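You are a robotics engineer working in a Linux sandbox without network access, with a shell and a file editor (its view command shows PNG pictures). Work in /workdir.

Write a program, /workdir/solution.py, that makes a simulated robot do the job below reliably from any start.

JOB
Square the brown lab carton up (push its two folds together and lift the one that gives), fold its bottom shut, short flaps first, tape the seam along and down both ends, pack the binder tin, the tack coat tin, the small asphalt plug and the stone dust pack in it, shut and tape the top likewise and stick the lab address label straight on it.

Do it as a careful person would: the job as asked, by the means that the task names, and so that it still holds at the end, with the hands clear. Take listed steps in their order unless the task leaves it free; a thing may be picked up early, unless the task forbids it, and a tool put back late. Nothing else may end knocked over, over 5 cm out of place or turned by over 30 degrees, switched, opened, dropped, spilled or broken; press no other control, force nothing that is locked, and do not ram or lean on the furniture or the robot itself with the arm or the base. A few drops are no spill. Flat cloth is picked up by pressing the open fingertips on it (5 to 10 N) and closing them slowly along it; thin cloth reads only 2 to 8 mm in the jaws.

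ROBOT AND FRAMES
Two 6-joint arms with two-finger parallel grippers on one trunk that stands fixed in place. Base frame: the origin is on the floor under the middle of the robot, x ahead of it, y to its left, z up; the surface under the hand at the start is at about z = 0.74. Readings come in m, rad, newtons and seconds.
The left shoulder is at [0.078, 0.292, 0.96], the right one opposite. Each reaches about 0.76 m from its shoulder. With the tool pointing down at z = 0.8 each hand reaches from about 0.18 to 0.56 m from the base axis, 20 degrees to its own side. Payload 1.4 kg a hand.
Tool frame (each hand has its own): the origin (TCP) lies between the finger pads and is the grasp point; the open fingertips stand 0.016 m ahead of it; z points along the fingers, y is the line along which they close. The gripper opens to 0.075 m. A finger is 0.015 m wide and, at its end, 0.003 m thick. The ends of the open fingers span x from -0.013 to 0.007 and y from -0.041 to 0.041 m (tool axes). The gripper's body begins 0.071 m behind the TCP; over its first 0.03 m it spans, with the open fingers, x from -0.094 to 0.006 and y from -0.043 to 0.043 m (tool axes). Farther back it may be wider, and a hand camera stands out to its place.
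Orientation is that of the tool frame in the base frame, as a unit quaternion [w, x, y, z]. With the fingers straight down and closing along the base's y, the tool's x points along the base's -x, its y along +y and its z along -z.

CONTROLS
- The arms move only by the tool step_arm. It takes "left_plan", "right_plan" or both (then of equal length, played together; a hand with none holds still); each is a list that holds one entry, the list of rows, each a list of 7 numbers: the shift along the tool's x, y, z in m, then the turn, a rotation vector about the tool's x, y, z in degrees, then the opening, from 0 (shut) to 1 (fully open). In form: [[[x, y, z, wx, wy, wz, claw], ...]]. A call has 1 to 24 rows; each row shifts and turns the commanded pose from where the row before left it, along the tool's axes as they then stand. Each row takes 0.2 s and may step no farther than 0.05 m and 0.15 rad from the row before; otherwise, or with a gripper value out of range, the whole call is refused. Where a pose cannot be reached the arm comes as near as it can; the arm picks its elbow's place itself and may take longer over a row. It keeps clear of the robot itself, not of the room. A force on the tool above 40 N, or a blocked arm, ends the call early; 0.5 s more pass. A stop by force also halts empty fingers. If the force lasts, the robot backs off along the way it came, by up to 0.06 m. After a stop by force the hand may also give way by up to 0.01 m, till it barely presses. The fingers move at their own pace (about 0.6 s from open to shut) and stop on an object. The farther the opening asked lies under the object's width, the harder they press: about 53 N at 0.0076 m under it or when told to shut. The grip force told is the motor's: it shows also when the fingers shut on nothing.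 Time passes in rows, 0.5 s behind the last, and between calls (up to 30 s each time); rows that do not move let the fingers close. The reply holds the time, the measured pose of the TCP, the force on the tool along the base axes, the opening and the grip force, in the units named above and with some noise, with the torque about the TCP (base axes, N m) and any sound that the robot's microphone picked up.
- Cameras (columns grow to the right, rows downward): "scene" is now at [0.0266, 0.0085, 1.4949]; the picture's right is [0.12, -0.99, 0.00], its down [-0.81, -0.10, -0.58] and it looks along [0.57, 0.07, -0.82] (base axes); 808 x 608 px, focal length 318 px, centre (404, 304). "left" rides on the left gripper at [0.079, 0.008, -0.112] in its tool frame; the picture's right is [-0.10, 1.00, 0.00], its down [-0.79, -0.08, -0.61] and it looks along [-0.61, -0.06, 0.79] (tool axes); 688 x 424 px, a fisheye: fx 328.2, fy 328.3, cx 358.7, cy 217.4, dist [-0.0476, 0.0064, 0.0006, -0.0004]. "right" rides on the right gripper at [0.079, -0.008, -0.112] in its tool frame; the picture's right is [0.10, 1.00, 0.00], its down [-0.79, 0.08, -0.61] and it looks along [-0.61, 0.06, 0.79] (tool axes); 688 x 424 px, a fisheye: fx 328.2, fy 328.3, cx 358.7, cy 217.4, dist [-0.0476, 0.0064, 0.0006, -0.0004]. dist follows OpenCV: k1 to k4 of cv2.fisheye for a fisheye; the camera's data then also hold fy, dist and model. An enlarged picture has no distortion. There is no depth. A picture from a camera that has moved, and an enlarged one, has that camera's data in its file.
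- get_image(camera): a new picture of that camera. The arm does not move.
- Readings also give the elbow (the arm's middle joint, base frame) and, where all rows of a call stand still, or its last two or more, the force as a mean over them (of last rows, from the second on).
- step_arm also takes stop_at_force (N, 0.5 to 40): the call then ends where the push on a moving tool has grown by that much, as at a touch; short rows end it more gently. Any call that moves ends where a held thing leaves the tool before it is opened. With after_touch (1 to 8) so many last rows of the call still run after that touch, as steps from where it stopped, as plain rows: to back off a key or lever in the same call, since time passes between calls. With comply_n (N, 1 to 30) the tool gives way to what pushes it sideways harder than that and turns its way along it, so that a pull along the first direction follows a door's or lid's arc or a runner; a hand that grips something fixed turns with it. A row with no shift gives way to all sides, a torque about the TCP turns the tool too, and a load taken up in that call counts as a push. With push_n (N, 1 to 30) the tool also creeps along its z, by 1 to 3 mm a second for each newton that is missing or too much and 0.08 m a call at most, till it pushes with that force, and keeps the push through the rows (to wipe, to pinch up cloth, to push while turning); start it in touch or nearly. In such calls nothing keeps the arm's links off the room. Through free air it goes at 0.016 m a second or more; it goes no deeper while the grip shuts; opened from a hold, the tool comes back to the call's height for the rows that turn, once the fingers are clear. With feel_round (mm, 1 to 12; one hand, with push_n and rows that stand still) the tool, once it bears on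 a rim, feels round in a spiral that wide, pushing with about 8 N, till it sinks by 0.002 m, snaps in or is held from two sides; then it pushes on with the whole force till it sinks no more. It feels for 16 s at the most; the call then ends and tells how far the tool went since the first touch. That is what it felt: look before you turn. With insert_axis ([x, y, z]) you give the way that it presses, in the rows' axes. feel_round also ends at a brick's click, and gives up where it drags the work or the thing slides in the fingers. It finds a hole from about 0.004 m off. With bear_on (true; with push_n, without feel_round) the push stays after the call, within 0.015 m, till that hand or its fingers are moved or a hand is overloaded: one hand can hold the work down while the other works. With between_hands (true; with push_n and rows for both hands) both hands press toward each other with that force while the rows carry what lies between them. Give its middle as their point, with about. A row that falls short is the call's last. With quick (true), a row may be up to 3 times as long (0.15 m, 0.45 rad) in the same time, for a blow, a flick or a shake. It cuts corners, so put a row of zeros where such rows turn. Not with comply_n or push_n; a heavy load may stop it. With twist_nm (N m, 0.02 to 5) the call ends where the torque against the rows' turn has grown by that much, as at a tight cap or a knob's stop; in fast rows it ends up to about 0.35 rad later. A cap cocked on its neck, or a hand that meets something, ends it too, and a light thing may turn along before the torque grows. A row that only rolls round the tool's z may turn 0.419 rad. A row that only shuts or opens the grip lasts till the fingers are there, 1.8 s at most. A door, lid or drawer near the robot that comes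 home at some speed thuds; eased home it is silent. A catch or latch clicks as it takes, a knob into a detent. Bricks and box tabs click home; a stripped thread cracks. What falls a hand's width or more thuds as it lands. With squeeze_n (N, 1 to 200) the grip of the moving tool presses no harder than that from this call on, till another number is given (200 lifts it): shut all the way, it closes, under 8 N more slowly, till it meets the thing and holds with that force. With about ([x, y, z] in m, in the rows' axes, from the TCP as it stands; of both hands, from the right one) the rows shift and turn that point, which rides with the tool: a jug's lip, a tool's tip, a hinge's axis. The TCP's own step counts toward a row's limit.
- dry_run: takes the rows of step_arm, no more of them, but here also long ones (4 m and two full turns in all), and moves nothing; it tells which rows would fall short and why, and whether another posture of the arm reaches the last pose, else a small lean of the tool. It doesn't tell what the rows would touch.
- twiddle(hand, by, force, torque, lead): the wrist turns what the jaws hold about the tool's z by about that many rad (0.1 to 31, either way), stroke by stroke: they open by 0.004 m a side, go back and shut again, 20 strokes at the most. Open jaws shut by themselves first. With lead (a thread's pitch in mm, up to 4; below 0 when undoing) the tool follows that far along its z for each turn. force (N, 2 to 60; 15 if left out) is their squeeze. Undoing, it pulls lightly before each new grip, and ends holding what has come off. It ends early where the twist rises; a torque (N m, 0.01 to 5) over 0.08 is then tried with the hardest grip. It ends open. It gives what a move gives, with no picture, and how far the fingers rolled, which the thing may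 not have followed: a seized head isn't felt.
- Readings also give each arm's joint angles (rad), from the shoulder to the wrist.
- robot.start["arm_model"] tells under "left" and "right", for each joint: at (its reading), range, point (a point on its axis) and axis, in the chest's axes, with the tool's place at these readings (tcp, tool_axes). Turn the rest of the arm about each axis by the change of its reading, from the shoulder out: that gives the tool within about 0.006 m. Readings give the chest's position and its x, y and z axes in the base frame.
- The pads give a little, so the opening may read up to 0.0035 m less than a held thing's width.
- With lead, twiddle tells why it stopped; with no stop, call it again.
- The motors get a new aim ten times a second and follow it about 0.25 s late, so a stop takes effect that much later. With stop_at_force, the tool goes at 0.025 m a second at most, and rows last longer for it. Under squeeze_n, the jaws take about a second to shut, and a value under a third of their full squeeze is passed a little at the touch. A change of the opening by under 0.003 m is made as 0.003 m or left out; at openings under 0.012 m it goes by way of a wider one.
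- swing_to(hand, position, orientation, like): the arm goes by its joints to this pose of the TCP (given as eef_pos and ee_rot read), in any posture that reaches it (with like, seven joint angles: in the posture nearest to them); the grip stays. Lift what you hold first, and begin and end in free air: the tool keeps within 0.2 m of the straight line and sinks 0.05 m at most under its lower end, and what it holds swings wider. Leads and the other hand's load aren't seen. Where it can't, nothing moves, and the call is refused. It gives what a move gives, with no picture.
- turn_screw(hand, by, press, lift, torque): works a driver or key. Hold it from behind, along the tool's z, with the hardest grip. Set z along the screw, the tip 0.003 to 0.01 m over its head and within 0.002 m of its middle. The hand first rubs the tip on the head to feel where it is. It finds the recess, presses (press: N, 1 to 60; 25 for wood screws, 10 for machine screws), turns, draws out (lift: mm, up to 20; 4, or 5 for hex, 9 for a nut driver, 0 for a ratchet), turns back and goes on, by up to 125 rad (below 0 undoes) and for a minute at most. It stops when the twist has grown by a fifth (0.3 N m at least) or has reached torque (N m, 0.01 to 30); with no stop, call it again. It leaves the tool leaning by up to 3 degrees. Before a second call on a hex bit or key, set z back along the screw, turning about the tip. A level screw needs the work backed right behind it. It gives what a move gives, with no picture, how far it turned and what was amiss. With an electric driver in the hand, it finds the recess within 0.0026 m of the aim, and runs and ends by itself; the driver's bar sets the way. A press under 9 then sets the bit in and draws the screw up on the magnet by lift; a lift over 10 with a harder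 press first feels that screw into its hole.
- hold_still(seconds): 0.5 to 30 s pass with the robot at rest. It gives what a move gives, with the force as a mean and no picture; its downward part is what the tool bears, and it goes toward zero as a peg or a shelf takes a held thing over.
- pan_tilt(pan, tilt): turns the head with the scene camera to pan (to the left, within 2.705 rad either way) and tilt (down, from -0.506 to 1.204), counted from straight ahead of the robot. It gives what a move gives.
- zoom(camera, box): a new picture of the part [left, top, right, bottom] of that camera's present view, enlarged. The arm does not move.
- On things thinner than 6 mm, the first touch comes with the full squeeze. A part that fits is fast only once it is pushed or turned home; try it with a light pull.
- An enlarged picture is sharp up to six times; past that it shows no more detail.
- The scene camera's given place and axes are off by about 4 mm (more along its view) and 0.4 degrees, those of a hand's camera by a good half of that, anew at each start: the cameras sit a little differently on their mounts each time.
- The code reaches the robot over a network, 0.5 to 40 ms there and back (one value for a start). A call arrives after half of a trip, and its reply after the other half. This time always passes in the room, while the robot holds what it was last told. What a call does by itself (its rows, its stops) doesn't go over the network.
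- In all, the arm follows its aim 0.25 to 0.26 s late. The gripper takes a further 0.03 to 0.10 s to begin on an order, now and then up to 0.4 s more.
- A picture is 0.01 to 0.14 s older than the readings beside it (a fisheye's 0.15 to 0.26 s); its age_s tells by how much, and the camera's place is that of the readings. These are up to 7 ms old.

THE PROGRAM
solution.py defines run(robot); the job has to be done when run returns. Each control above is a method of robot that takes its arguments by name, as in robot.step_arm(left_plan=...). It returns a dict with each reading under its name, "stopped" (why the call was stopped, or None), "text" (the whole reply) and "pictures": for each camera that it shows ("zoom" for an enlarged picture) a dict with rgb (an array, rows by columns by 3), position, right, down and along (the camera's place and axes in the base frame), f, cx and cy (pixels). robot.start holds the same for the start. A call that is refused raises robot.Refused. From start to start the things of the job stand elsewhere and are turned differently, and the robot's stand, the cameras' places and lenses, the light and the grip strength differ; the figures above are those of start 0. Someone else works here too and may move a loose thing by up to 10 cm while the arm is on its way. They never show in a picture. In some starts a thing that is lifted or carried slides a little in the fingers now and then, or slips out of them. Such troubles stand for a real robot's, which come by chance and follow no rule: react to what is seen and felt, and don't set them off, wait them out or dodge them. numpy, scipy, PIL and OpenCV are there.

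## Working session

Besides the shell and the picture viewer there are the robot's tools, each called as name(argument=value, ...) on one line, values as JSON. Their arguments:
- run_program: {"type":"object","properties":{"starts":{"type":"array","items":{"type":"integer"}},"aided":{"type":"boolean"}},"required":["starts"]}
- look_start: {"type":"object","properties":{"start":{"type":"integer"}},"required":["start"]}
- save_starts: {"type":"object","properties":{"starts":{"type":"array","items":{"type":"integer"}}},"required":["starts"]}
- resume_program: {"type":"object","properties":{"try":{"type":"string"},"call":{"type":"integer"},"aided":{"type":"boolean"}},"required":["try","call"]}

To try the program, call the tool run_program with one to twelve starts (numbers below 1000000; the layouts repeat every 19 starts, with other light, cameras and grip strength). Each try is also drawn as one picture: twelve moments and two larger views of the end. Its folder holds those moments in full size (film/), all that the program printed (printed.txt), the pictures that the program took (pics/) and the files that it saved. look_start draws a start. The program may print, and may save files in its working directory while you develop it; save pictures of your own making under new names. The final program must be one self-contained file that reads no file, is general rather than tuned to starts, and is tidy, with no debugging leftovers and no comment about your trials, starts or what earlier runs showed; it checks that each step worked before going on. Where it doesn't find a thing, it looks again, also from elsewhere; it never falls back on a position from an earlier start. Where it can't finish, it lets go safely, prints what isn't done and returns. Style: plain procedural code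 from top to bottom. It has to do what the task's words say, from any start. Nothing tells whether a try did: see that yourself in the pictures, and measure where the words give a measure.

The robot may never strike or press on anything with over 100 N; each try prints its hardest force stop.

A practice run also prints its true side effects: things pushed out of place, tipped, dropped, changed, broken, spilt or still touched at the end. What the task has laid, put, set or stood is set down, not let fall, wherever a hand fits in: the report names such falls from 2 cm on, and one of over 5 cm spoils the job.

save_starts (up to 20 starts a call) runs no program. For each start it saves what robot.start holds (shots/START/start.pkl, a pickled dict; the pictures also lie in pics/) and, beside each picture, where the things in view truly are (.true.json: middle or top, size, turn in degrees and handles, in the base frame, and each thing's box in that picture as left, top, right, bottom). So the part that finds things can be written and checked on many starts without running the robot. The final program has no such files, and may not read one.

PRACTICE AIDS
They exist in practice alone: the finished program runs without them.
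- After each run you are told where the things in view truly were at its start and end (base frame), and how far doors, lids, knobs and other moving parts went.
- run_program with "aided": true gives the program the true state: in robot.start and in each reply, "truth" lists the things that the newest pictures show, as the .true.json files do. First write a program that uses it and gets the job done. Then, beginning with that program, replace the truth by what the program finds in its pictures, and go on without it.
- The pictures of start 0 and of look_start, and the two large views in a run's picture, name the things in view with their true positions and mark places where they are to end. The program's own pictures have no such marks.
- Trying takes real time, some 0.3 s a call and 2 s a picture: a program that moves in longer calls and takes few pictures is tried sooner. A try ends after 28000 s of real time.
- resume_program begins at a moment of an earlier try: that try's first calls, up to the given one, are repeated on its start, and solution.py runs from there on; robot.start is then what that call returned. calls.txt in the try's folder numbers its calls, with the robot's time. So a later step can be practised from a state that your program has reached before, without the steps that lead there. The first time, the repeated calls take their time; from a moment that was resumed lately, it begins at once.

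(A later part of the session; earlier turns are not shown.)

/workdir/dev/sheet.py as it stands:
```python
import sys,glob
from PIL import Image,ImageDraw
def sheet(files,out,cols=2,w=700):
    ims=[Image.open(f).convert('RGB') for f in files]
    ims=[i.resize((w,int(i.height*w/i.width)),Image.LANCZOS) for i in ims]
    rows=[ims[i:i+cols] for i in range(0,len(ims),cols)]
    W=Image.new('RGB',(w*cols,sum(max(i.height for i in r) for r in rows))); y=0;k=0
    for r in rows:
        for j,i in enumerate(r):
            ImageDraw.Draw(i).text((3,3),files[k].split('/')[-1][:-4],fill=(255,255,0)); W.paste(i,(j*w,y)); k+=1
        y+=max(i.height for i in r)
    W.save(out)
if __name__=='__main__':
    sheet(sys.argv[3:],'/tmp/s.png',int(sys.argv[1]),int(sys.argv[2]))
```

View /tmp/s.png

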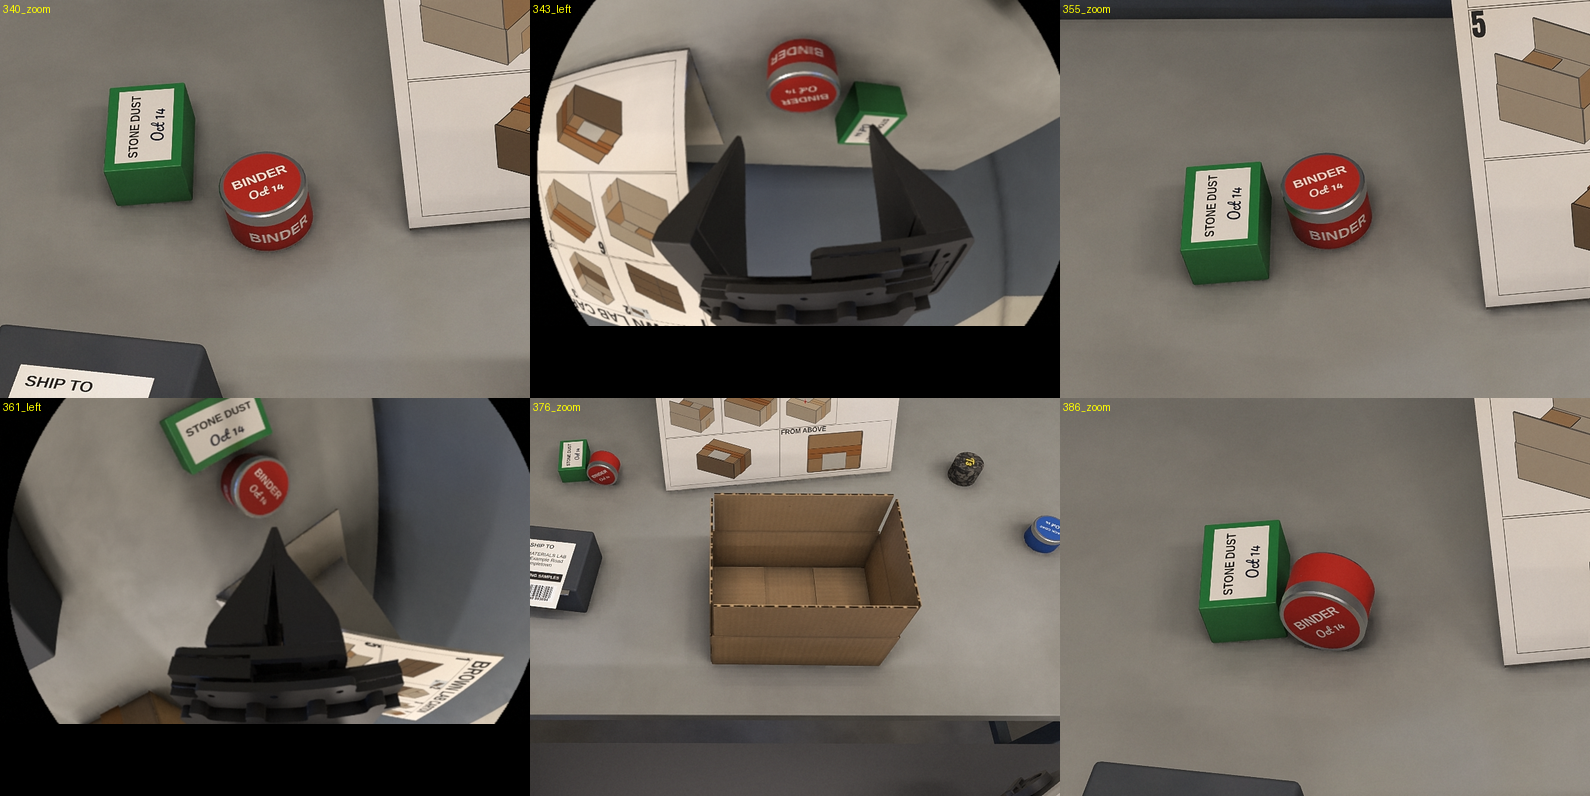

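```bash
cd /workdir && awk '/== step 16/,0' runs/086_start146/log.txt | cut -c1-200 | head -12; awk '/== step 20/,0' runs/086_start150/log.txt | grep -v "lay_la" | sed -E 's/\| .* (lab )/\1/' | cut -c1-200 | head -36; grep -n get_image runs/086_start146/calls.txt | tail -12 | tr '\n' ';'; python3 dev/sheet.py 4 400 $(ls runs/086_start146/pics/*.png | tail -9)
```

```text
462 833 == step 16 pack the tack coat tin cpu 40
464 833   carton upright [ 0.398 -0.114] -91.9 fold 90.0 share 0.94 err [ 4.1 -0.6] 0.1 wall 90 bot -,-,-,- top -,0,-,-
464 833   choose put the carton (0.39 -0.12 -90) 105
466 833   seen scene tack coat tin err [-0.6  1.7]  share 0.91 vis 1.00
467 833   carton upright [ 0.398 -0.115] -91.9 fold 90.0 share 0.94 err [ 4.1 -1.1] 0.1 wall 90 bot -,-,-,- top -,0,-,-
470 840   seen right tack coat tin err [ 0.1 -3.7]  share 0.94 vis 1.00
470 840 pack: the tack coat tin is no longer where it was
473 844   seen scene tack coat tin None share 0.93 vis 0.28
474 844   carton upright [ 0.398 -0.114] -91.9 fold 90.0 share 0.94 err [ 4.1 -0.1] 0.1 wall 90 bot -,-,-,- top -,0,-,-
474 844   choose put the carton (0.39 -0.12 -90) 67
476 844   seen scene tack coat tin None share 0.94 vis 0.31
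477 844   seen scene tack coat tin None share 0.94 vis 0.31
737 1314 == step 20 stick the label on it cpu 50
739 1314   seen scene gun err [-0.4  3.5] -0.2 share 0.62 vis 1.00
740 1314   seen scene label err [ 0.9 -1.7] -0.0 share 0.84 vis 1.00
740 1314   choose pinch the label [60 -1 -15] 35
743 1320   seen left label err [ 0.9 -1.7] -0.5 share 0.66 vis 0.96
745 1321     take_l 2039  l tip [0.367 0.269 0.834] off [0. 2. 6.] F [ 1. -3.  4.] w 0.075 lab [0.388 0.284 0.815] y-55.1 t0 [0.814, 0.816] ard: rip, snap, ripsnap
747 1322     take_l 2040  l tip [0.367 0.267 0.833] off [ 1.  3. 12.] F [-6.  4.  6.] w 0.075 lab [0.388 0.284 0.815] y-55.1 t0 [0.814, 0.817] ard: rip, snap, ripsnap
749 1323     take_l 2040  l tip [0.367 0.269 0.833] off [ 1.  5. 17.] F [-2. -1.  9.] w 0.075 lab [0.388 0.284 0.816] y-55.1 t0 [0.814, 0.818] ard: rip, snap, ripsnap
751 1324     take_l 2040  l tip [0.367 0.268 0.833] off [ 1.  7. 22.] F [-1. -2. 12.] w 0.075 lab [0.388 0.284 0.816] y-55.1 t0 [0.814, 0.818] ard: rip, snap, ripsnap
753 1324     take_l 2040  l tip [0.367 0.268 0.832] off [ 2.  8. 26.] F [-2. -1. 14.] w 0.074 lab [0.388 0.284 0.816] y-55.1 t0 [0.814, 0.818] ard: rip, snap, ripsnap
755 1328     take_l 2042  l tip [0.369 0.269 0.832] off [-11.  -1.  14.] F [-6. -4.  9.] w 0.075 lab [0.388 0.285 0.821] y-55.1 t0 [0.814, 0.827] ard: rip, snap, ripsnap
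757 1329     take_l 2045  l tip [0.365 0.267 0.83 ] off [-11.  -0.  12.] F [-6. -3.  9.] w 0.063 lab [0.388 0.284 0.82 ] y-55.1 t0 [0.814, 0.825] ard: rip, snap, ripsnap
759 1330     take_l 2045  l tip [0.361 0.265 0.827] off [-12.  -0.  10.] F [ 1. -7.  7.] w 0.051 lab [0.388 0.284 0.819] y-55.1 t0 [0.814, 0.825] ard: rip, snap, ripsnap
761 1331     take_l 2045  l tip [0.364 0.264 0.825] off [-6.  1.  8.] F [ 2. -8.  7.] w 0.037 lab [0.388 0.284 0.816] y-55.1 t0 [0.814, 0.817] ard: rip, snap, ripsnap
763 1332     take_l 2045  l tip [0.365 0.263 0.822] off [-2.  2.  7.] F [ 2. -4.  3.] w 0.024 lab [0.388 0.284 0.815] y-55.1 t0 [0.814, 0.816] ard: rip, snap, ripsnap
765 1332     take_l 2045  l tip [0.365 0.262 0.82 ] off [0. 2. 6.] F [-3.  2.  4.] w 0.013 lab [0.388 0.284 0.815] y-55.1 t0 [0.814, 0.816] ard: rip, snap, ripsnap
767 1334     take_l 2046  l tip [0.363 0.263 0.818] off [-2.  3.  4.] F [-0.  0.  0.] w 0.000 lab [0.388 0.284 0.815] y-55.1 t0 [0.814, 0.816] ard: rip, snap, ripsnap
769 1337     take_l 2047  l tip [0.363 0.264 0.894] off [-2.  5.  0.] F [-2.  0. -4.] w 0.000 lab [0.388 0.284 0.815] y-55.1 t0 [0.814, 0.816] ard: rip, snap, ripsnap
771 1341   seen scene label err [ 0.9 -1.7] -0.0 share 0.84 vis 1.00
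771 1341 stick_label: the label stayed on its feeder
773 1341   seen scene label err [ 0.9 -1.7] -0.0 share 0.84 vis 1.00
773 1341   choose pinch the label [60 -1 -15] 35
776 1346   seen left label err [ 1.2 -1.7] -0.3 share 0.66 vis 0.96
778 1348     take_l 2039  l tip [0.366 0.269 0.834] off [-1.  2.  6.] F [ 0. -1.  3.] w 0.075 lab [0.388 0.284 0.815] y-55.1 t0 [0.814, 0.816] ard: rip, snap, ripsnap
780 1349     take_l 2040  l tip [0.367 0.268 0.834] off [-1.  4. 12.] F [-4.  1.  5.] w 0.075 lab [0.388 0.284 0.815] y-55.1 t0 [0.814, 0.816] ard: rip, snap, ripsnap
782 1350     take_l 2040  l tip [0.367 0.268 0.833] off [-2.  5. 17.] F [-6.  2. 10.] w 0.075 lab [0.388 0.284 0.815] y-55.1 t0 [0.814, 0.816] ard: rip, snap, ripsnap
784 1350     take_l 2040  l tip [0.367 0.268 0.833] off [-2.  7. 22.] F [-2. -3.  7.] w 0.075 lab [0.388 0.284 0.816] y-55.1 t0 [0.814, 0.817] ard: rip, snap, ripsnap
786 1351     take_l 2040  l tip [0.367 0.268 0.832] off [-2.  8. 26.] F [-3. -3. 14.] w 0.075 lab [0.388 0.284 0.816] y-55.1 t0 [0.814, 0.817] ard: rip, snap, ripsnap
788 1355     take_l 2042  l tip [0.369 0.269 0.832] off [-14.  -1.  14.] F [-5. -7.  8.] w 0.075 lab [0.388 0.285 0.821] y-55.1 t0 [0.814, 0.827] ard: rip, snap, ripsnap
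790 1356     take_l 2045  l tip [0.365 0.267 0.829] off [-14.  -0.  11.] F [-2. -5.  8.] w 0.060 lab [0.388 0.285 0.82 ] y-55.1 t0 [0.814, 0.825] ard: rip, snap, ripsnap
792 1357     take_l 2045  l tip [0.366 0.267 0.827] off [-11.   2.   9.] F [-2. -3.  5.] w 0.045 lab [0.388 0.284 0.817] y-55.1 t0 [0.814, 0.821] ard: rip, snap, ripsnap
794 1358     take_l 2045  l tip [0.371 0.265 0.823] off [-3.  3.  7.] F [0. 0. 4.] w 0.030 lab [0.388 0.284 0.815] y-55.1 t0 [0.814, 0.816] ard: rip, snap, ripsnap
796 1359     take_l 2045  l tip [0.37  0.264 0.82 ] off [-1.  3.  5.] F [-1.  0.  3.] w 0.015 lab [0.388 0.284 0.815] y-55.1 t0 [0.814, 0.816] ard: rip, snap, ripsnap
798 1361     take_l 2045  l tip [0.368 0.263 0.818] off [-0.  3.  4.] F [-0.  0.  0.] w 0.000 lab [0.388 0.284 0.815] y-55.1 t0 [0.814, 0.816] ard: rip, snap, ripsnap
800 1362     take_l 2046  l tip [0.368 0.263 0.817] off [-0.  3.  4.] F [1. 1. 0.] w 0.000 lab [0.388 0.284 0.815] y-55.1 t0 [0.814, 0.816] ard: rip, snap, ripsnap
802 1366     take_l 2047  l tip [0.366 0.263 0.894] off [-2.  4.  0.] F [-3.  3. -3.] w 0.000 lab [0.388 0.284 0.815] y-55.1 t0 [0.814, 0.816] ard: rip, snap, ripsnap
553:553 939.7 s get_image;556:556 943.2 s get_image;559:559 947.8 s get_image;563:563 954.7 s get_image;566:566 960.8 s get_image;568:568 964.8 s get_image;571:571 965.2 s get_image;577:577 969.6 s get_image;580:580 973.3 s get_image;583:583 977.8 s get_image;587:587 984.7 s get_image;590:590 991.0 s get_image;
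```

View /tmp/s.png

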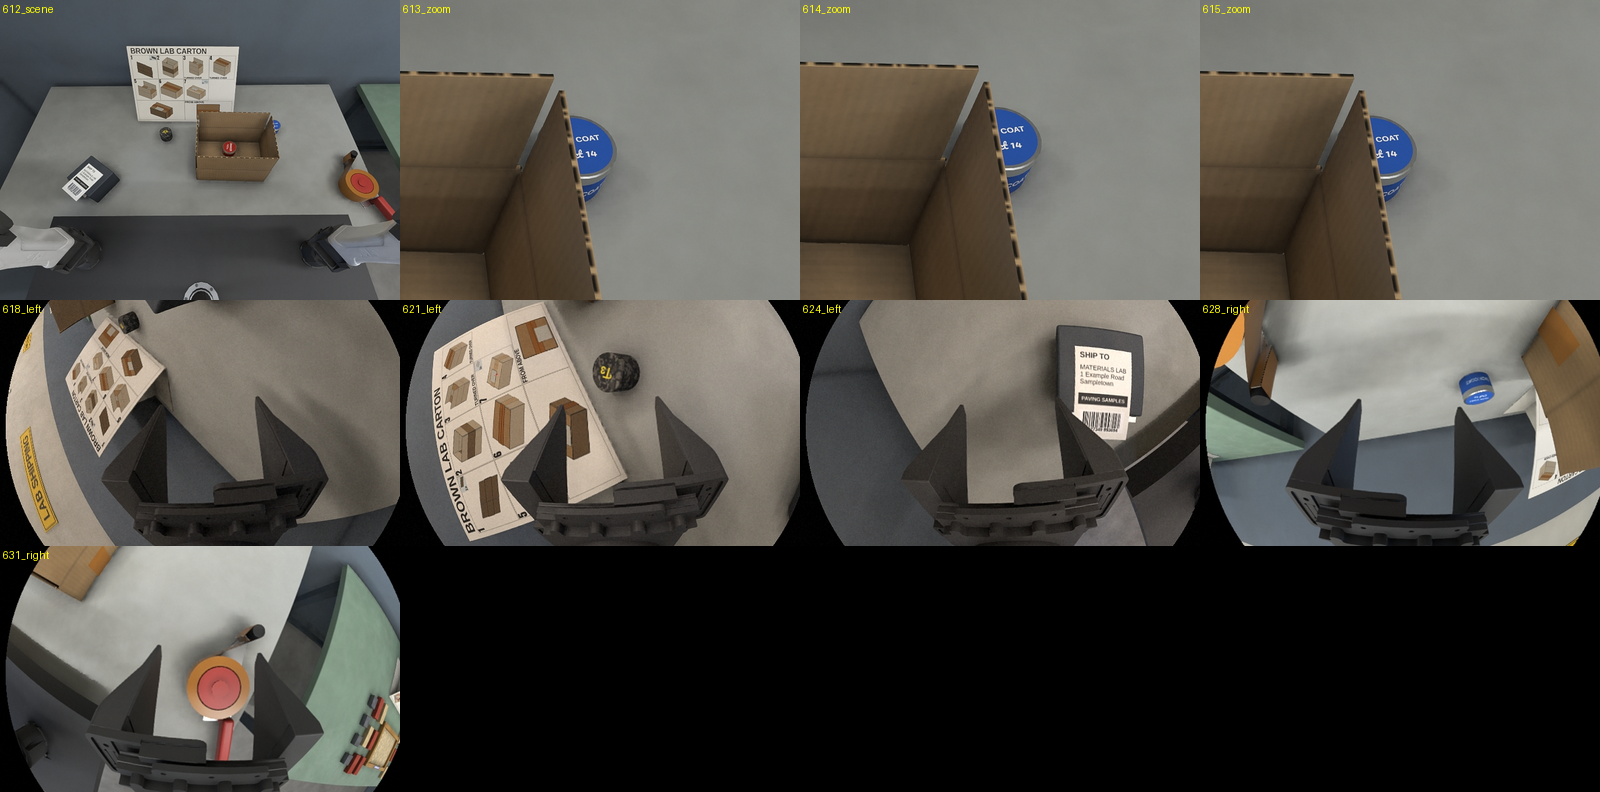

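```bash
cd /workdir; wc -l src/*.py; ls dev; cat dev/build.sh; cat dev/mock_stubs.py
```

```text
   216 src/10_base.py
   136 src/20_shapes.py
   127 src/24_room.py
   149 src/26_motion.py
   177 src/30_pictures.py
   227 src/40_finding.py
   139 src/50_calibrate.py
   227 src/60_handling.py
   156 src/65_squaring.py
   129 src/70_turning.py
   213 src/75_closing.py
   150 src/80_packing.py
   115 src/85_label.py
    58 src/90_run.py
  2219 total
__pycache__
base0.py
build.sh
carve.py
e1.py
e10.py
e11.py
e12.py
e13.py
e14.py
e15.py
e16.py
e17.py
e18.py
e19.py
e2.py
e20.py
e21.py
e22.py
e23.py
e24.py
e25.py
e26.py
e27.py
e28.py
e29.py
e3.py
e30.py
e31.py
e32.py
e33.py
e34.py
e35.py
e36.py
e37.py
e38.py
e4.py
e5.py
e6.py
e7.py
e8.py
e9.py
errs.py
harness.py
kin.py
layouts.py
lib.py
log.py
mock.py
mock2.py
mock_stubs.py
mockall.sh
pic.py
rect.py
ring.py
roller.py
search_far.py
search_tape.py
sheet.py
sub.py
t1.py
t10.py
t11.py
t12.py
t13.py
t14.py
t15.py
t16.py
t17.py
t18.py
t19.py
t2.py
t20.py
t21.py
t22.py
t23.py
t24.py
t3.py
t4.py
t5.py
t6.py
t7.py
t8.py
t9.py
tables.pkl
tailcheck.py
use.sh
vis.py
vox0.npy
vox1.npy
x1.py
x2.py
x3.py
#!/bin/bash
# build.sh        -> self-contained solution.py
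# build.sh dev X  -> the same with dev/harness.py appended (X = python lines to add)
cd /workdir; cat src/[0-9]*.py > solution.py
if [ "$1" = dev ]; then { echo; echo "$2"; cat dev/harness.py; } >> solution.py; fi
python3 -m py_compile solution.py && wc -l solution.py
def survey(): park()
def seen_from_head(name,guess): S.robot.pics+=1; return changed(guess) if name in S.things else None
def aimed(*a): return None
def match(v,c,pf,start,*a): return SimpleNamespace(share=1,numbers=start)
def spot(hand,name): S.robot.pics+=1; return S.things[name]
def see_carton(*g):
    S.robot.pics+=1; c=g[0] if g else S.things['carton']
    if NOISE and not getattr(c,'shaken',None)==tuple(c.at): c=changed(c,at=c.at+S.robot.rng.uniform(-0.008,0.008,2),yaw=c.yaw+S.robot.rng.uniform(-2.2,2.2)); c.shaken=tuple(c.at)
    return note('carton',c)
def regauge_gun(): S.robot.pics+=1
_pb=press_between
def press_between(poses,force): _pb(poses,0 if force<14 else force)
_clasp=clasp
def check_load(hand): pass
_take=take
def take(hand,name,grasp,opening,size,*a):
    S.robot.between=lambda h: size if h==hand else 0.0
    _take(hand,name,grasp,opening,size,*a)
_put=put_down
def put_down(hand,t): _put(hand,t); S.robot.between=lambda h:0.0
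_Trouble=Trouble
SOFT=('missed','not between','did not stick','not cut','far enough')
import re as _re
def soften(fname):
    import inspect
    src=inspect.getsource(globals()[fname])
    for w in SOFT: src=_re.sub(r'raise Trouble\(f?"[^"]*%s[^"]*"\)'%w,'pass',src)
    exec(compile(src,'/src/'+fname,'exec'),globals())
for n_ in('break_folds','carry_carton','tape_seam','fold_short_flaps'): soften(n_)
_choose=choose
def choose(options,measure,what,enough=0.012,least=0.0):
    o,free=roomiest(options,measure,enough)
    if free<min(enough,0.008) or VERB or 'left wall' in what and NOISE: print('   choose',what,round(free*1000),brief(o) if VERB or 'left wall' in what else '')
    if free<least: raise Trouble('no room to '+what)
    return o
VERB='-v' in sys.argv
def brief(o):
    if isinstance(o,SimpleNamespace): return '(%.2f %.2f %.0f)'%(*o.at[:2],o.yaw)
    if isinstance(o,np.ndarray): return str(o.round(3)) if o.ndim==1 else 'z'+str(o[:,2].round(2))
    if isinstance(o,(tuple,list)): return '['+' '.join(map(brief,o))+']'
    return str(o)
def attempt(step,*a):
    t=time.process_time(); t0=S.reply['time']; step(*a)
    if VERB: print(step.__name__,*a,'cpu %.1f sim %.0f'%(time.process_time()-t,S.reply['time']-t0))
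    return True
STEPS=[(w,globals()[f.__name__],*a) for w,f,*a in STEPS]
_lower=lower
def lower(hand,goal,opening): _lower(hand,goal,opening); S.robot.between=lambda h:0.0
```

```bash
cd /workdir; cat src/10_base.py src/24_room.py
```

```text
"""Square up the lab carton, tape its bottom, pack it, tape its top and label it.

Lengths are in metres, forces in newtons, joint angles in radians and all other angles in degrees.
A pose is a pair of a position and a rotation matrix. The carton's axes are u (along its seam, to
the robot's right) and v (across the seam, away from the robot).
"""
from contextlib import suppress
from itertools import islice, product, repeat
from types import SimpleNamespace

import cv2
import numpy as np
from scipy.optimize import least_squares
from scipy.spatial.distance import cdist
from scipy.spatial.transform import Rotation

X, Y, Z = np.eye(3)
TABLE = 0.74
SIDE = {"left": 1.0, "right": -1.0}
OTHER = {"left": "right", "right": "left"}
OPEN = 0.075

S = SimpleNamespace()  # what is known of the robot and the table


class Trouble(Exception):
    """A step did not work."""


# ---------------------------------------------------------------- geometry

def unit(v):
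    return np.asarray(v, float) / np.linalg.norm(v)


def cos(angle):
    return np.cos(np.radians(angle))


def sin(angle):
    return np.sin(np.radians(angle))


def cross(a, b):
    return np.array([a[1] * b[2] - a[2] * b[1], a[2] * b[0] - a[0] * b[2], a[0] * b[1] - a[1] * b[0]])


def rot(axis, angle):
    x, y, z = unit(axis)
    k = np.array([[0, -z, y], [z, 0, -x], [-y, x, 0]])
    return np.eye(3) + sin(angle) * k + (1 - cos(angle)) * k @ k


def rotvec(R):
    return Rotation.from_matrix(R).as_rotvec()


def turned(vector):
    return Rotation.from_rotvec(vector).as_matrix()


def heading(v):
    return np.degrees(np.arctan2(v[1], v[0]))


def toward(angle):
    return np.array([cos(angle), sin(angle), 0.0])


def level(p, z):
    return np.array([p[0], p[1], z])


def apart(a, b):
    """Distance in the table's plane."""
    return float(np.hypot(a[0] - b[0], a[1] - b[1]))


def between(a, b, share):
    return a[0] + (b[0] - a[0]) * share, a[1] @ turned(rotvec(a[1].T @ b[1]) * share)


def tool(azimuth=0.0, pitch=0.0, roll=0.0, yaw=0.0):
    """Fingers down with the camera toward the robot, then pitched forward, swung left and rolled."""
    return rot(Z, azimuth) @ rot(Y, -pitch) @ np.diag([-1.0, 1, -1]) @ rot(X, -yaw) @ rot(Z, roll)


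def axes(x, z):
    return np.column_stack([x, cross(z, x), z])


def leaning(inward, along, angle):
    """Fingers that point into a wall and lean along it by an angle, the camera toward the wall."""
    return axes(sin(angle) * inward - cos(angle) * along, cos(angle) * inward + sin(angle) * along)


# ---------------------------------------------------------------- the arms' kinematics

LOW = np.array([-2.583, -1.535, 0.035, -1.535, -1.535, -2.059])
HIGH = np.array([2.583, 2.059, 3.054, 1.535, 1.535, 2.059])
UPPER, FORE, FORE_BEND, WRIST, HAND, CRANK = 0.2639, 0.2522, 0.2402, 0.074, 0.1662, 0.044
STIFFNESS = np.array([80, 80, 80, 10, 10, 10.0])  # of the motors, N m per rad
GIVE = np.array([0, 0.0015, 0.0015, 0.012, 0.012, 0.012])  # between motor and link, rad per N m


def base(hand):
    return np.array([0.06, 0.3 * SIDE[hand], 0.96])


def chain(hand, q):
    """The tool's pose, and a point and an axis for each joint."""
    out = np.array([np.cos(q[0]), np.sin(q[0]), 0.0])
    side = np.array([-out[1], out[0], 0.0])
    pitch = q[1] + q[2] + q[3]
    upper, fore, last, below = (out * np.sin(a) + Z * np.cos(a)
                                for a in (q[1], q[1] + q[2] - FORE_BEND, pitch, pitch + np.pi / 2))
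    shoulder = base(hand) + 0.02 * out
    elbow = shoulder + UPPER * upper
    wrist = elbow + FORE * fore
    knuckle = wrist + WRIST * last
    z = last * np.cos(q[4]) + side * np.sin(q[4])
    x = below * np.cos(q[5]) + cross(z, below) * np.sin(q[5])
    return ((knuckle + HAND * z + CRANK * x, axes(x, z)),
            np.array([base(hand), shoulder, elbow, wrist, knuckle, knuckle]),
            np.array([Z, side, side, side, -below, z]))


def forward(hand, q):
    return chain(hand, q)[0]


def inverse(hand, pose):
    """Joint angles for a pose; beyond its reach the arm is left stretched."""
    p, R = pose
    x, z = R[:, 0], R[:, 2]
    knuckle = p - HAND * z - CRANK * x - base(hand)
    azimuth = np.arctan2(knuckle[1], knuckle[0])
    out = np.array([np.cos(azimuth), np.sin(azimuth), 0.0])
    yaw = np.arcsin(np.clip(z[1] * out[0] - z[0] * out[1], -1, 1))
    pitch = (np.arctan2(z @ out, z[2]) + np.pi / 4) % (2 * np.pi) - np.pi / 4
    below = out * np.cos(pitch) - Z * np.sin(pitch)
    roll = np.arctan2(x @ cross(z, below), x @ below)
    a, b = knuckle @ out - 0.02 - WRIST * np.sin(pitch), knuckle[2] - WRIST * np.cos(pitch)
    bend = np.arccos(np.clip((a * a + b * b - UPPER ** 2 - FORE ** 2) / (2 * UPPER * FORE), -1, 1))
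    shoulder = np.arctan2(a, b) - np.arctan2(FORE * np.sin(bend), UPPER + FORE * np.cos(bend))
    return np.array([azimuth, shoulder, bend + FORE_BEND, pitch - shoulder - bend - FORE_BEND, yaw, roll])


def levers(hand, q, point):
    """How a point on the hand moves with each joint, a row per joint."""
    _, origins, pivots = chain(hand, q)
    return np.cross(pivots, point - origins)


def sag(hand, q):
    """How far each link hangs off its motor under the arm's own weight."""
    (p, R), origins, pivots = chain(hand, q)
    centres = np.array([origins[1:3].mean(0), origins[2:4].mean(0), origins[4], p + R @ [-0.03, 0, -0.1]])
    carried = np.array([[1, 1, .35, .65]] * 2 + [[0, 1, .35, .65], [0, 0, .35, .65]] + [[0, 0, 0, .65]] * 2)
    moments = carried @ centres - carried.sum(1)[:, None] * origins
    return -9.81 * GIVE * (pivots[:, 0] * moments[:, 1] - pivots[:, 1] * moments[:, 0])


def true_pose(hand, q, error):
    """Where the tool is when the motors read q, given the six joints' and the base's errors."""
    p, R = forward(hand, q + error[:6] + sag(hand, q))
    return p + error[6:9], R


def motor_angles(hand, pose):
    """What the motors must read for the tool to be truly at a pose."""
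    q = inverse(hand, (pose[0] - S.error[hand][6:9], pose[1]))
    return q - S.error[hand][:6] - sag(hand, q)


def freedom(hand, pose):
    """How far the nearest joint is from its limit; below zero the pose is out of reach."""
    q = inverse(hand, (pose[0] - S.error[hand][6:9], pose[1]))
    stretch = 0.5 * (q[2] - FORE_BEND - 0.15)
    q = q - S.error[hand][:6]
    return min((q - LOW).min(), (HIGH - q).min(), stretch)


def eased(hand, pose):
    """Where the wrist can't bend far enough for a pose, the fingers' pitch gives way and their place stays."""
    p, R = pose
    for _ in range(6):
        q = inverse(hand, (p - S.error[hand][6:9], R)) - S.error[hand][:6]
        if q[3] < HIGH[3] - 0.035:
            break
        R = turned(0.65 * (q[3] - HIGH[3] + 0.04) * np.array([np.sin(q[0]), -np.cos(q[0]), 0])) @ R
    return p, R


def pushing(hand, pose, force, point=None):
    """The aim that makes the soft arm, resting at a pose, push with a force at a point (the fingertips).
    An aim too far off would count as a blocked arm, which limits the force."""
    point = tip_of(pose) if point is None else point
    q = inverse(hand, eased(hand, pose))
    bend = levers(hand, q, point) @ force * (1 / STIFFNESS + GIVE)
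    return forward(hand, q + bend * 0.1 / max(0.1, np.linalg.norm(bend @ levers(hand, q, pose[0]))))


def tip_of(pose):
    return pose[0] + 0.016 * pose[1][:, 2]


def tip_at(point, R, offset=(0, 0, 0)):
    """The pose that puts the fingertips, or a spot beside them in tool axes, at a point."""
    return point - R @ (np.asarray(offset) + 0.016 * Z), R


def moved(pose, shift):
    return pose[0] + shift, pose[1]


# ---------------------------------------------------------------- room for the arms

BODY = [part((-0.055, 0, 0.43), np.eye(3), (0.2, 0.45, 0.43)), part((0, 0, 0.8), np.eye(3), (0.055, 0.055, 0.8), True),
        *(part(level(base(hand), 0.8), np.eye(3), (0.06, 0.06, 0.16), True) for hand in SIDE)]
HAND_CLOUDS = {}


def obstacles(ignore=(), **supposed):
    """All solid parts, stacked for gaps(); things can be left out, or supposed to be elsewhere."""
    things = {**S.things, **supposed}
    parts = BODY + [a for name, thing in things.items() if name not in ignore for a in shape(name, thing)]
    if "table" not in ignore:
        parts = parts + [part((0.7, 0, TABLE - 0.3), np.eye(3), (0.6, 1.0, 0.3))]
    return stacked(parts)


def arm_cloud(hand, pose, opening=None, loads=True):
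    """Balls that cover the hand, its load and the forearm: centres and radii. Also the joints' places."""
    opening = round(S.claw[hand] if opening is None else opening, 3)
    if opening not in HAND_CLOUDS:
        HAND_CLOUDS[opening] = np.vstack(hand_blocks(opening))
    points = HAND_CLOUDS[opening]
    if S.held[hand] and loads:
        points = np.vstack([points, S.held[hand].skin])
    joints = chain(hand, inverse(hand, pose))[1]
    links = np.vstack([np.linspace(joints[2], joints[3], 8), np.linspace(joints[3], joints[4], 3)[1:]])
    return np.vstack([pose[0] + points @ pose[1].T, links]), np.r_[np.zeros(len(points)), np.full(10, 0.036)], joints


def room(hand, pose, world, opening=None):
    """How far the arm stays from the obstacles and from itself; below zero also out of its reach."""
    free = 0.4 * freedom(hand, pose)
    if free < 0:
        return free
    points, radii, joints = arm_cloud(hand, pose, opening)
    bone = unit(joints[2] - joints[1])
    near = points[:-10] - joints[1]
    own = np.linalg.norm(near - np.clip(near @ bone, 0, UPPER)[:, None] * bone, axis=1).min() - 0.035
    return min(free, own, (gaps(world, points) - radii).min())


def spacing(name, thing):
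    """How far a thing would stay from the other things and the robot's body."""
    return gaps(obstacles([name, "table"]), skin(shape(name, thing), 0.03)).min()


def whole_arm(hand, aim, loads):
    """Like arm_cloud, for all links and with the berth that the robot gives them. It goes by the commanded pose."""
    points, _, (_, shoulder, elbow, wrist, knuckle, _) = arm_cloud(hand, command(hand, aim), None, loads)
    tube = rot(cross(Z, wrist - base(hand)), np.degrees(FORE_BEND)) @ unit(wrist - elbow)
    links = ((np.linspace(shoulder, elbow, 14), 0.047), ([wrist - 0.192 * tube], 0.062), ([knuckle], 0.04),
             (np.linspace(wrist - 0.17 * tube, wrist - 0.07 * tube, 6), 0.044), (np.linspace(wrist - 0.05 * tube, wrist, 3), 0.052))
    balls = ((points[:-10], 0.01), *links)
    return np.vstack([centres for centres, _ in balls]), np.array([radius for centres, radius in balls for _ in centres])


def between_arms(aims, loads=True):
    (a, ra), (b, rb) = (whole_arm(hand, aims[hand], loads) for hand in SIDE)
    return (cdist(a, b) - ra[:, None] - rb).min()


def roomiest(options, measure, enough=0.012):
    """The first option whose measures are all large enough, or else the one whose least is largest."""
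    best, most = None, -np.inf
    for option in options:
        least = np.inf
        for value in measure(option):
            least = min(least, value)
            if least <= most:
                break
        if least >= enough:
            return option, least
        if least > most:
            best, most = option, least
    return best, most


def rows_between(a, b, step, turn):
    angle = np.arccos(np.clip((np.trace(a[1].T @ b[1]) - 1) / 2, -1, 1))
    return max(1, int(np.ceil(max(np.linalg.norm(b[0] - a[0]) / step, angle / turn) - 1e-6)))


def joint_path(hand, a, b):
    start, end = inverse(hand, a), inverse(hand, b)
    probe = [forward(hand, start + (end - start) * s) for s in np.linspace(0, 1, 5)]
    count = 4 * max(rows_between(*pair, 0.004, 0.013) for pair in zip(probe, probe[1:])) // 10 + 1
    return [forward(hand, start + (end - start) * (k + 1) / count) for k in range(count - 1)] + [b]


def route(hand, start, goal, other=None):
    """A path that keeps clear of everything, and of the other arm if its pose is given; else None."""
    world = obstacles()

    def clearance(pose):
        free = room(hand, pose, world)
        return free if other is None or free < 0 else min(free, between_arms({hand: pose, OTHER[hand]: other}))

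    ends = [(end[0], clearance(end) - 0.004) for end in (start, goal)]

    def leg(a, b):
        path = joint_path(hand, a, b)
        for pose in path[len(path) // 2::-4] + path[len(path) // 2::4] + path:
            if clearance(pose) < min(0.02, *(free + 0.2 * np.linalg.norm(pose[0] - p) for p, free in ends)):
                return None
        return path

    def exits(end):
        shifts = (0.06 * Z, -0.07 * end[1][:, 2], 0.14 * Z, 0.08 * (Z + SIDE[hand] * Y), 0.1 * SIDE[hand] * Y)
        return [end] + [out for shift in shifts if leg(end, out := eased(hand, moved(end, shift)))]

    if direct := leg(start, goal):
        return direct
    outs, ins = exits(start), exits(goal)
    for a, b in sorted(product(range(len(outs)), range(len(ins))), key=sum)[1:]:
        if middle := leg(outs[a], ins[b]):
            return (joint_path(hand, start, outs[a]) if a else []) + middle + (joint_path(hand, ins[b], goal) if b else [])
    chance, centre = np.random.default_rng(0), (inverse(hand, start) + inverse(hand, goal)) / 2
    for k in range(400):
        via = forward(hand, np.clip(centre + chance.normal(size=6) * (0.25 + k / 400), LOW + 0.15, HIGH - 0.15))
        if clearance(via) > 0.03:
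            first = next((joint_path(hand, start, a) + path for a in outs if (path := leg(a, via))), None)
            last = first and next((path + joint_path(hand, b, goal) for b in ins if (path := leg(via, b))), None)
            if last:
                return first + last
    return None
```

```bash
cd /workdir; cat src/20_shapes.py src/26_motion.py
```

```text
# ---------------------------------------------------------------- shapes of the things

ITEMS = {"binder tin": ("red", (0.0275, 0.0275, 0.018)),
         "tack coat tin": ("blue", (0.0275, 0.0275, 0.018)),
         "small asphalt plug": ("dark", (0.0255, 0.0255, 0.019)),
         "stone dust pack": ("green", (0.0375, 0.025, 0.017))}
PACK = "stone dust pack"
POSTER = np.array([0.42, 0.3])
POSTER_LEAN = 30.0
LABEL = np.array([0.114, 0.076])
LABEL_Z = 0.815
GUN_Z = 0.769
GUN_HUB = np.array([0.036, 0.009, 0.0])
GUN_RING = 0.0372
GUN_ROLLER = np.array([0.142, -0.0505, 0.0])
LONG, SHORT, WALL, FLAP, BOARD = 0.25, 0.17, 0.101, 0.086, 0.004
FLAT = 2.0  # the angle between the walls of the carton as it comes


def part(centre, R, half, round_=False):
    """A box, or a cylinder about its third axis."""
    return SimpleNamespace(centre=np.asarray(centre, float), R=R, half=np.asarray(half, float), round=round_)


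def placed(parts, p, R):
    return [part(p + R @ a.centre, R @ a.R, a.half, a.round) for a in parts]


BOX_CORNERS = np.array(list(product((-1, 1), repeat=3)), float)
RIM_POINTS = np.array([[cos(a), sin(a), z] for a in range(0, 360, 15) for z in (-1, 1)])


def corners(a):
    return a.centre + ((RIM_POINTS if a.round else BOX_CORNERS) * a.half) @ a.R.T


def stacked(parts):
    return tuple(np.array([getattr(a, field) for a in parts]) for field in ("centre", "R", "half", "round"))


def gaps(stack, points):
    """From each point to the nearest of the stacked parts, below zero inside it."""
    centres, turns, halves, round_ = stack
    d = np.abs((points - centres[:, None]) @ turns)
    d[round_, :, 0], d[round_, :, 1] = np.hypot(d[round_, :, 0], d[round_, :, 1]), 0
    x, y, z = np.moveaxis(d - halves[:, None], -1, 0)
    deepest = np.maximum(np.maximum(x, y), z)
    return np.where(deepest < 0, deepest, np.sqrt(sum(np.maximum(a, 0) ** 2 for a in (x, y, z)))).min(0)


def skin(parts, spacing=0.02):
    """Points spread over the surfaces of parts."""
    points = []
    for a in parts:
        if a.round:
            points.append(np.vstack([corners(a), a.centre + a.R[:, 2] * a.half[2], a.centre - a.R[:, 2] * a.half[2]]))
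        else:
            grid = np.array(list(product(*(np.linspace(-1, 1, int(2 * h / spacing) + 2) for h in a.half))))
            points.append(a.centre + (grid[np.abs(grid).max(1) == 1] * a.half) @ a.R.T)
    return np.vstack(points)


GUN = [part(GUN_HUB, np.eye(3), (0.054, 0.054, 0.026), True),
       part((-0.092, -0.018, 0), np.eye(3), (0.063, 0.011, 0.016)),
       part(GUN_ROLLER, np.eye(3), (0.013, 0.013, 0.026), True),
       part((0.108, -0.022, 0), rot(Z, -40), (0.032, 0.01, 0.026)),
       part((-0.03, 0, -0.028), np.eye(3), (0.025, 0.033, 0.001))]


def carton_parts(centre, R, fold=90.0, upper=(0, 0, 0, 0), lower=(0, 0, 0, 0)):
    """Walls and flaps. R holds u, the way across and the way up the tube; the flaps' angles are
    those of the left, right, near and far one, 0 when open and 90 when shut."""
    slant = toward(fold)
    walls = ((-LONG / 2 * X, slant, SHORT, 1), (LONG / 2 * X, slant, SHORT, -1),
             (-SHORT / 2 * slant, X, LONG, -1), (SHORT / 2 * slant, X, LONG, 1))
    parts = []
    for k, (middle, along, length, sense) in enumerate(walls):
        out = sense * cross(Z, along)
        middle = middle + BOARD / 2 * out
        parts.append(part(middle, axes(along, Z), (length / 2, BOARD / 2, WALL / 2)))
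        for up, angles in ((Z, upper), (-Z, lower)):
            way = cos(angles[k]) * up - sin(angles[k]) * out
            hinge = middle + (WALL / 2 - BOARD * (length == SHORT)) * up
            parts.append(part(hinge + FLAP / 2 * way, axes(along, way), (length / 2 - 0.003, BOARD / 2, FLAP / 2)))
    return placed(parts, centre, R)


def carton_centre(thing):
    height = {"lying": BOARD + SHORT / 2 * sin(thing.fold), "on flaps": WALL / 2 + FLAP, "upright": WALL / 2 + 0.002}
    return level(thing.at, TABLE + height[thing.stance])


def shape(name, thing):
    """The parts of a thing that stands at thing.at, turned by thing.yaw."""
    R = rot(Z, thing.yaw)
    if name == "carton":
        R = R @ rot(X, 90) if thing.stance == "lying" else R
        return carton_parts(carton_centre(thing), R, thing.fold, thing.upper, thing.lower)
    if name == "gun":
        return placed(GUN, level(thing.at, GUN_Z), R)
    if name == "label":
        return [part(level(thing.at, LABEL_Z), R, (*LABEL / 2, 0.0005))]
    if name == "feeder":
        return [part(level(thing.at, TABLE + 0.0375), R, (0.059, 0.06, 0.0375))]
    if name == "poster":
        R = R @ rot(Y, thing.lean)
        return [part(level(thing.at, TABLE + 0.002) + POSTER[1] / 2 * R[:, 2], R, (0.0005, *POSTER / 2))]
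    half = ITEMS[name][1]
    return [part(level(thing.at, TABLE + half[2]), R, half, name != PACK)]


def changed(thing, **changes):
    return SimpleNamespace(**{**vars(thing), **changes})


def wedge(sense):
    """Points on one shut finger."""
    rows = [np.linspace([0.007 + 0.009 * s, sense * thick, 0.016 - 0.058 * s],
                        [-0.008 - 0.052 * s, sense * thick, 0.016 - 0.058 * s], 2 + int(3 * s))
            for s in np.linspace(0, 1, 5) for thick in (0, 0.003 + 0.023 * s)]
    return np.vstack(rows + [skin([part((-0.037, sense * 0.014, -0.054), np.eye(3), (0.055, 0.014, 0.008))], 0.03)])


LENS = np.array([0.079, 0, -0.112])
FINGERS = (wedge(1), wedge(-1))
HAND_BLOCKS = [skin([part(centre, np.eye(3), half)], 0.03) for centre, half in (
    ((-0.038, 0, -0.068), (0.058, 0.045, 0.012)), ((-0.055, 0, -0.108), (0.045, 0.035, 0.028)),
    ((-0.043, 0, -0.168), (0.043, 0.042, 0.032)), ((0.085, 0, -0.12), (0.015, 0.02, 0.015)),
    ((0.035, 0, -0.12), (0.035, 0.005, 0.005)))]


def hand_blocks(width):
    """The hand as clouds of points in tool axes, each one convex."""
    return [FINGERS[0] + width / 2 * Y, FINGERS[1] - width / 2 * Y] + HAND_BLOCKS


# ---------------------------------------------------------------- driving the arms

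PARK = {hand: (np.array([0.2, 0.52 * side, 1.05]), tool(55 * side, 20)) for hand, side in SIDE.items()}


def ask(control, **arguments):
    reply = getattr(S.robot, control)(**arguments)
    if "left_eef_pos" in reply:
        S.reply = reply
    S.heard += " ".join(line for line in reply["text"].split("\n") if line.startswith("heard"))
    return reply


def wait(seconds):
    for _ in range(int(np.ceil(seconds / 30))):
        ask("hold_still", seconds=seconds / np.ceil(seconds / 30))


def read_pose(reply, hand):
    return np.array(reply[hand + "_eef_pos"]), Rotation.from_quat(np.roll(reply[hand + "_ee_rot"], -1)).as_matrix()


def burden(hand, q):
    """The torques that the load in a hand puts on the joints."""
    if not S.held[hand]:
        return np.zeros(6)
    p, R = forward(hand, q)
    return -S.held[hand].weight * levers(hand, q, p + R @ S.held[hand].centre)[:, 2]


def pose(hand):
    """Where the tool truly is."""
    q = inverse(hand, read_pose(S.reply, hand))
    return true_pose(hand, q + burden(hand, q) * GIVE, S.error[hand])


def tip(hand):
    return tip_of(pose(hand))


def width(hand):
    return S.reply[hand + "_grip_width"]


def command(hand, aim):
    """What to ask of the robot for the tool to get to an aim; never a joint's end or a stretched elbow."""
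    q = motor_angles(hand, aim)
    q -= burden(hand, q) * (1 / STIFFNESS + GIVE)
    q += max(0, FORE_BEND + 0.16 - q[2]) * np.array([0, -0.5, 1, -0.5, 0, 0])
    return forward(hand, np.clip(q, LOW + 0.01, HIGH - 0.01))


def take_stock():
    """Rows are steps from the commanded pose, which a stop leaves unknown: set it to where the hands are."""
    for hand in SIDE:
        S.aim[hand] = pose(hand)
        p, R = S.sent[hand] = command(hand, S.aim[hand])
        with suppress(S.robot.Refused):
            ask("swing_to", hand=hand, position=p.tolist(), like=list(S.reply[hand + "_joint angles"]),
                orientation=np.roll(Rotation.from_matrix(R).as_quat(), 1).tolist())


def play(paths, **options):
    """Send a pose per row for each hand."""
    rows = {hand: [] for hand in paths}
    for k in range(max(map(len, paths.values()))):
        aims = {hand: eased(hand, path[min(k, len(path) - 1)]) for hand, path in paths.items()}
        goals = {hand: command(hand, aim) for hand, aim in aims.items()}
        count = max(rows_between(S.sent[hand], goal, 0.049, 0.148) for hand, goal in goals.items())
        for hand, goal in goals.items():
            (p, R), whole = S.sent[hand], S.sent[hand]
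            for q, Q in (between(whole, goal, (i + 1) / count) for i in range(count)):
                rows[hand].append([*(R.T @ (q - p)).tolist(), *np.degrees(rotvec(R.T @ Q)).tolist(), S.claw[hand] / OPEN])
                p, R = q, Q
            S.sent[hand], S.aim[hand] = goal, aims[hand]
    for k in range(0, max(map(len, rows.values())), 24):
        reply = ask("step_arm", **{hand + "_plan": [plan[k:k + 24]] for hand, plan in rows.items()}, **options)
        short = [line for line in reply["text"].split("\n") if "out of reach" in line or "would meet" in line]
        if reply["stopped"] or short:
            take_stock()
            raise Trouble(f"the move was stopped: {reply['stopped'] or short[0]}")


def move(ways, step=0.01, turn=0.08, **options):
    """Both hands in step, in straight lines through their lists of poses."""
    paths, last = {hand: [] for hand in ways}, dict(S.aim)
    for poses in zip(*ways.values()):
        count = max(rows_between(last[hand], goal, step, turn) for hand, goal in zip(ways, poses))
        for hand, goal in zip(ways, poses):
            paths[hand] += [between(last[hand], goal, (k + 1) / count) for k in range(count)]
            last[hand] = goal
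    play(paths, **options)


def together(*stops):
    """Ways for move() from poses that the hands are to pass at the same time."""
    return {hand: [stop[hand] for stop in stops] for hand in stops[0]}


def shift(hand, by, step=0.01):
    move({hand: [moved(S.aim[hand], by)]}, step)


def grip(hand, opening, **options):
    S.claw[hand] = opening
    play({hand: [S.aim[hand]] * 4}, **options)


def settle(goals, tolerance=0.0012):
    """Nudge the aims until the soft arms have truly got to these poses."""
    for _ in range(4):
        misses = {hand: (goal[0] - pose(hand)[0], goal[1] @ pose(hand)[1].T) for hand, goal in goals.items()}
        nudges = {hand: [(S.aim[hand][0] + way, turn @ S.aim[hand][1])] for hand, (way, turn) in misses.items()
                  if np.abs(way).max() > tolerance}
        if not nudges:
            return
        if max(np.linalg.norm(way) for way, _ in misses.values()) > 0.03:
            raise Trouble("a hand is held up")
        move(nudges, 0.02)


def travel(goals, opening=None):
    """Through free air to a pose for one or both hands, together if they can't meet."""
    goals = {hand: eased(hand, goal) for hand, goal in goals.items()}
    for hand in goals:
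        if opening is not None and not S.held[hand]:
            S.claw[hand] = opening
    if len(goals) == 2:
        paths = {hand: route(hand, S.aim[hand], goal) for hand, goal in goals.items()}
        if all(paths.values()):
            least = min(0.02, between_arms(S.aim) - 0.005, between_arms(goals) - 0.005)
            if all(between_arms({hand: path[min(k, len(path) - 1)] for hand, path in paths.items()}) > least
                   for k in range(max(map(len, paths.values())))):
                return play(paths)
    for order in (list(goals), list(goals)[::-1])[:len(goals)]:
        places, paths = dict(S.aim), {}
        for hand in order:
            paths[hand], places[hand] = route(hand, places[hand], goals[hand], places[OTHER[hand]]), goals[hand]
        if all(paths.values()):
            return [play({hand: paths[hand]}) for hand in order]
    raise Trouble("no free way was found for the arm")


def park(*hands):
    away = {hand: PARK[hand] for hand in hands or SIDE if np.linalg.norm(S.aim[hand][0] - PARK[hand][0]) > 0.005}
    if away:
        travel(away)
```

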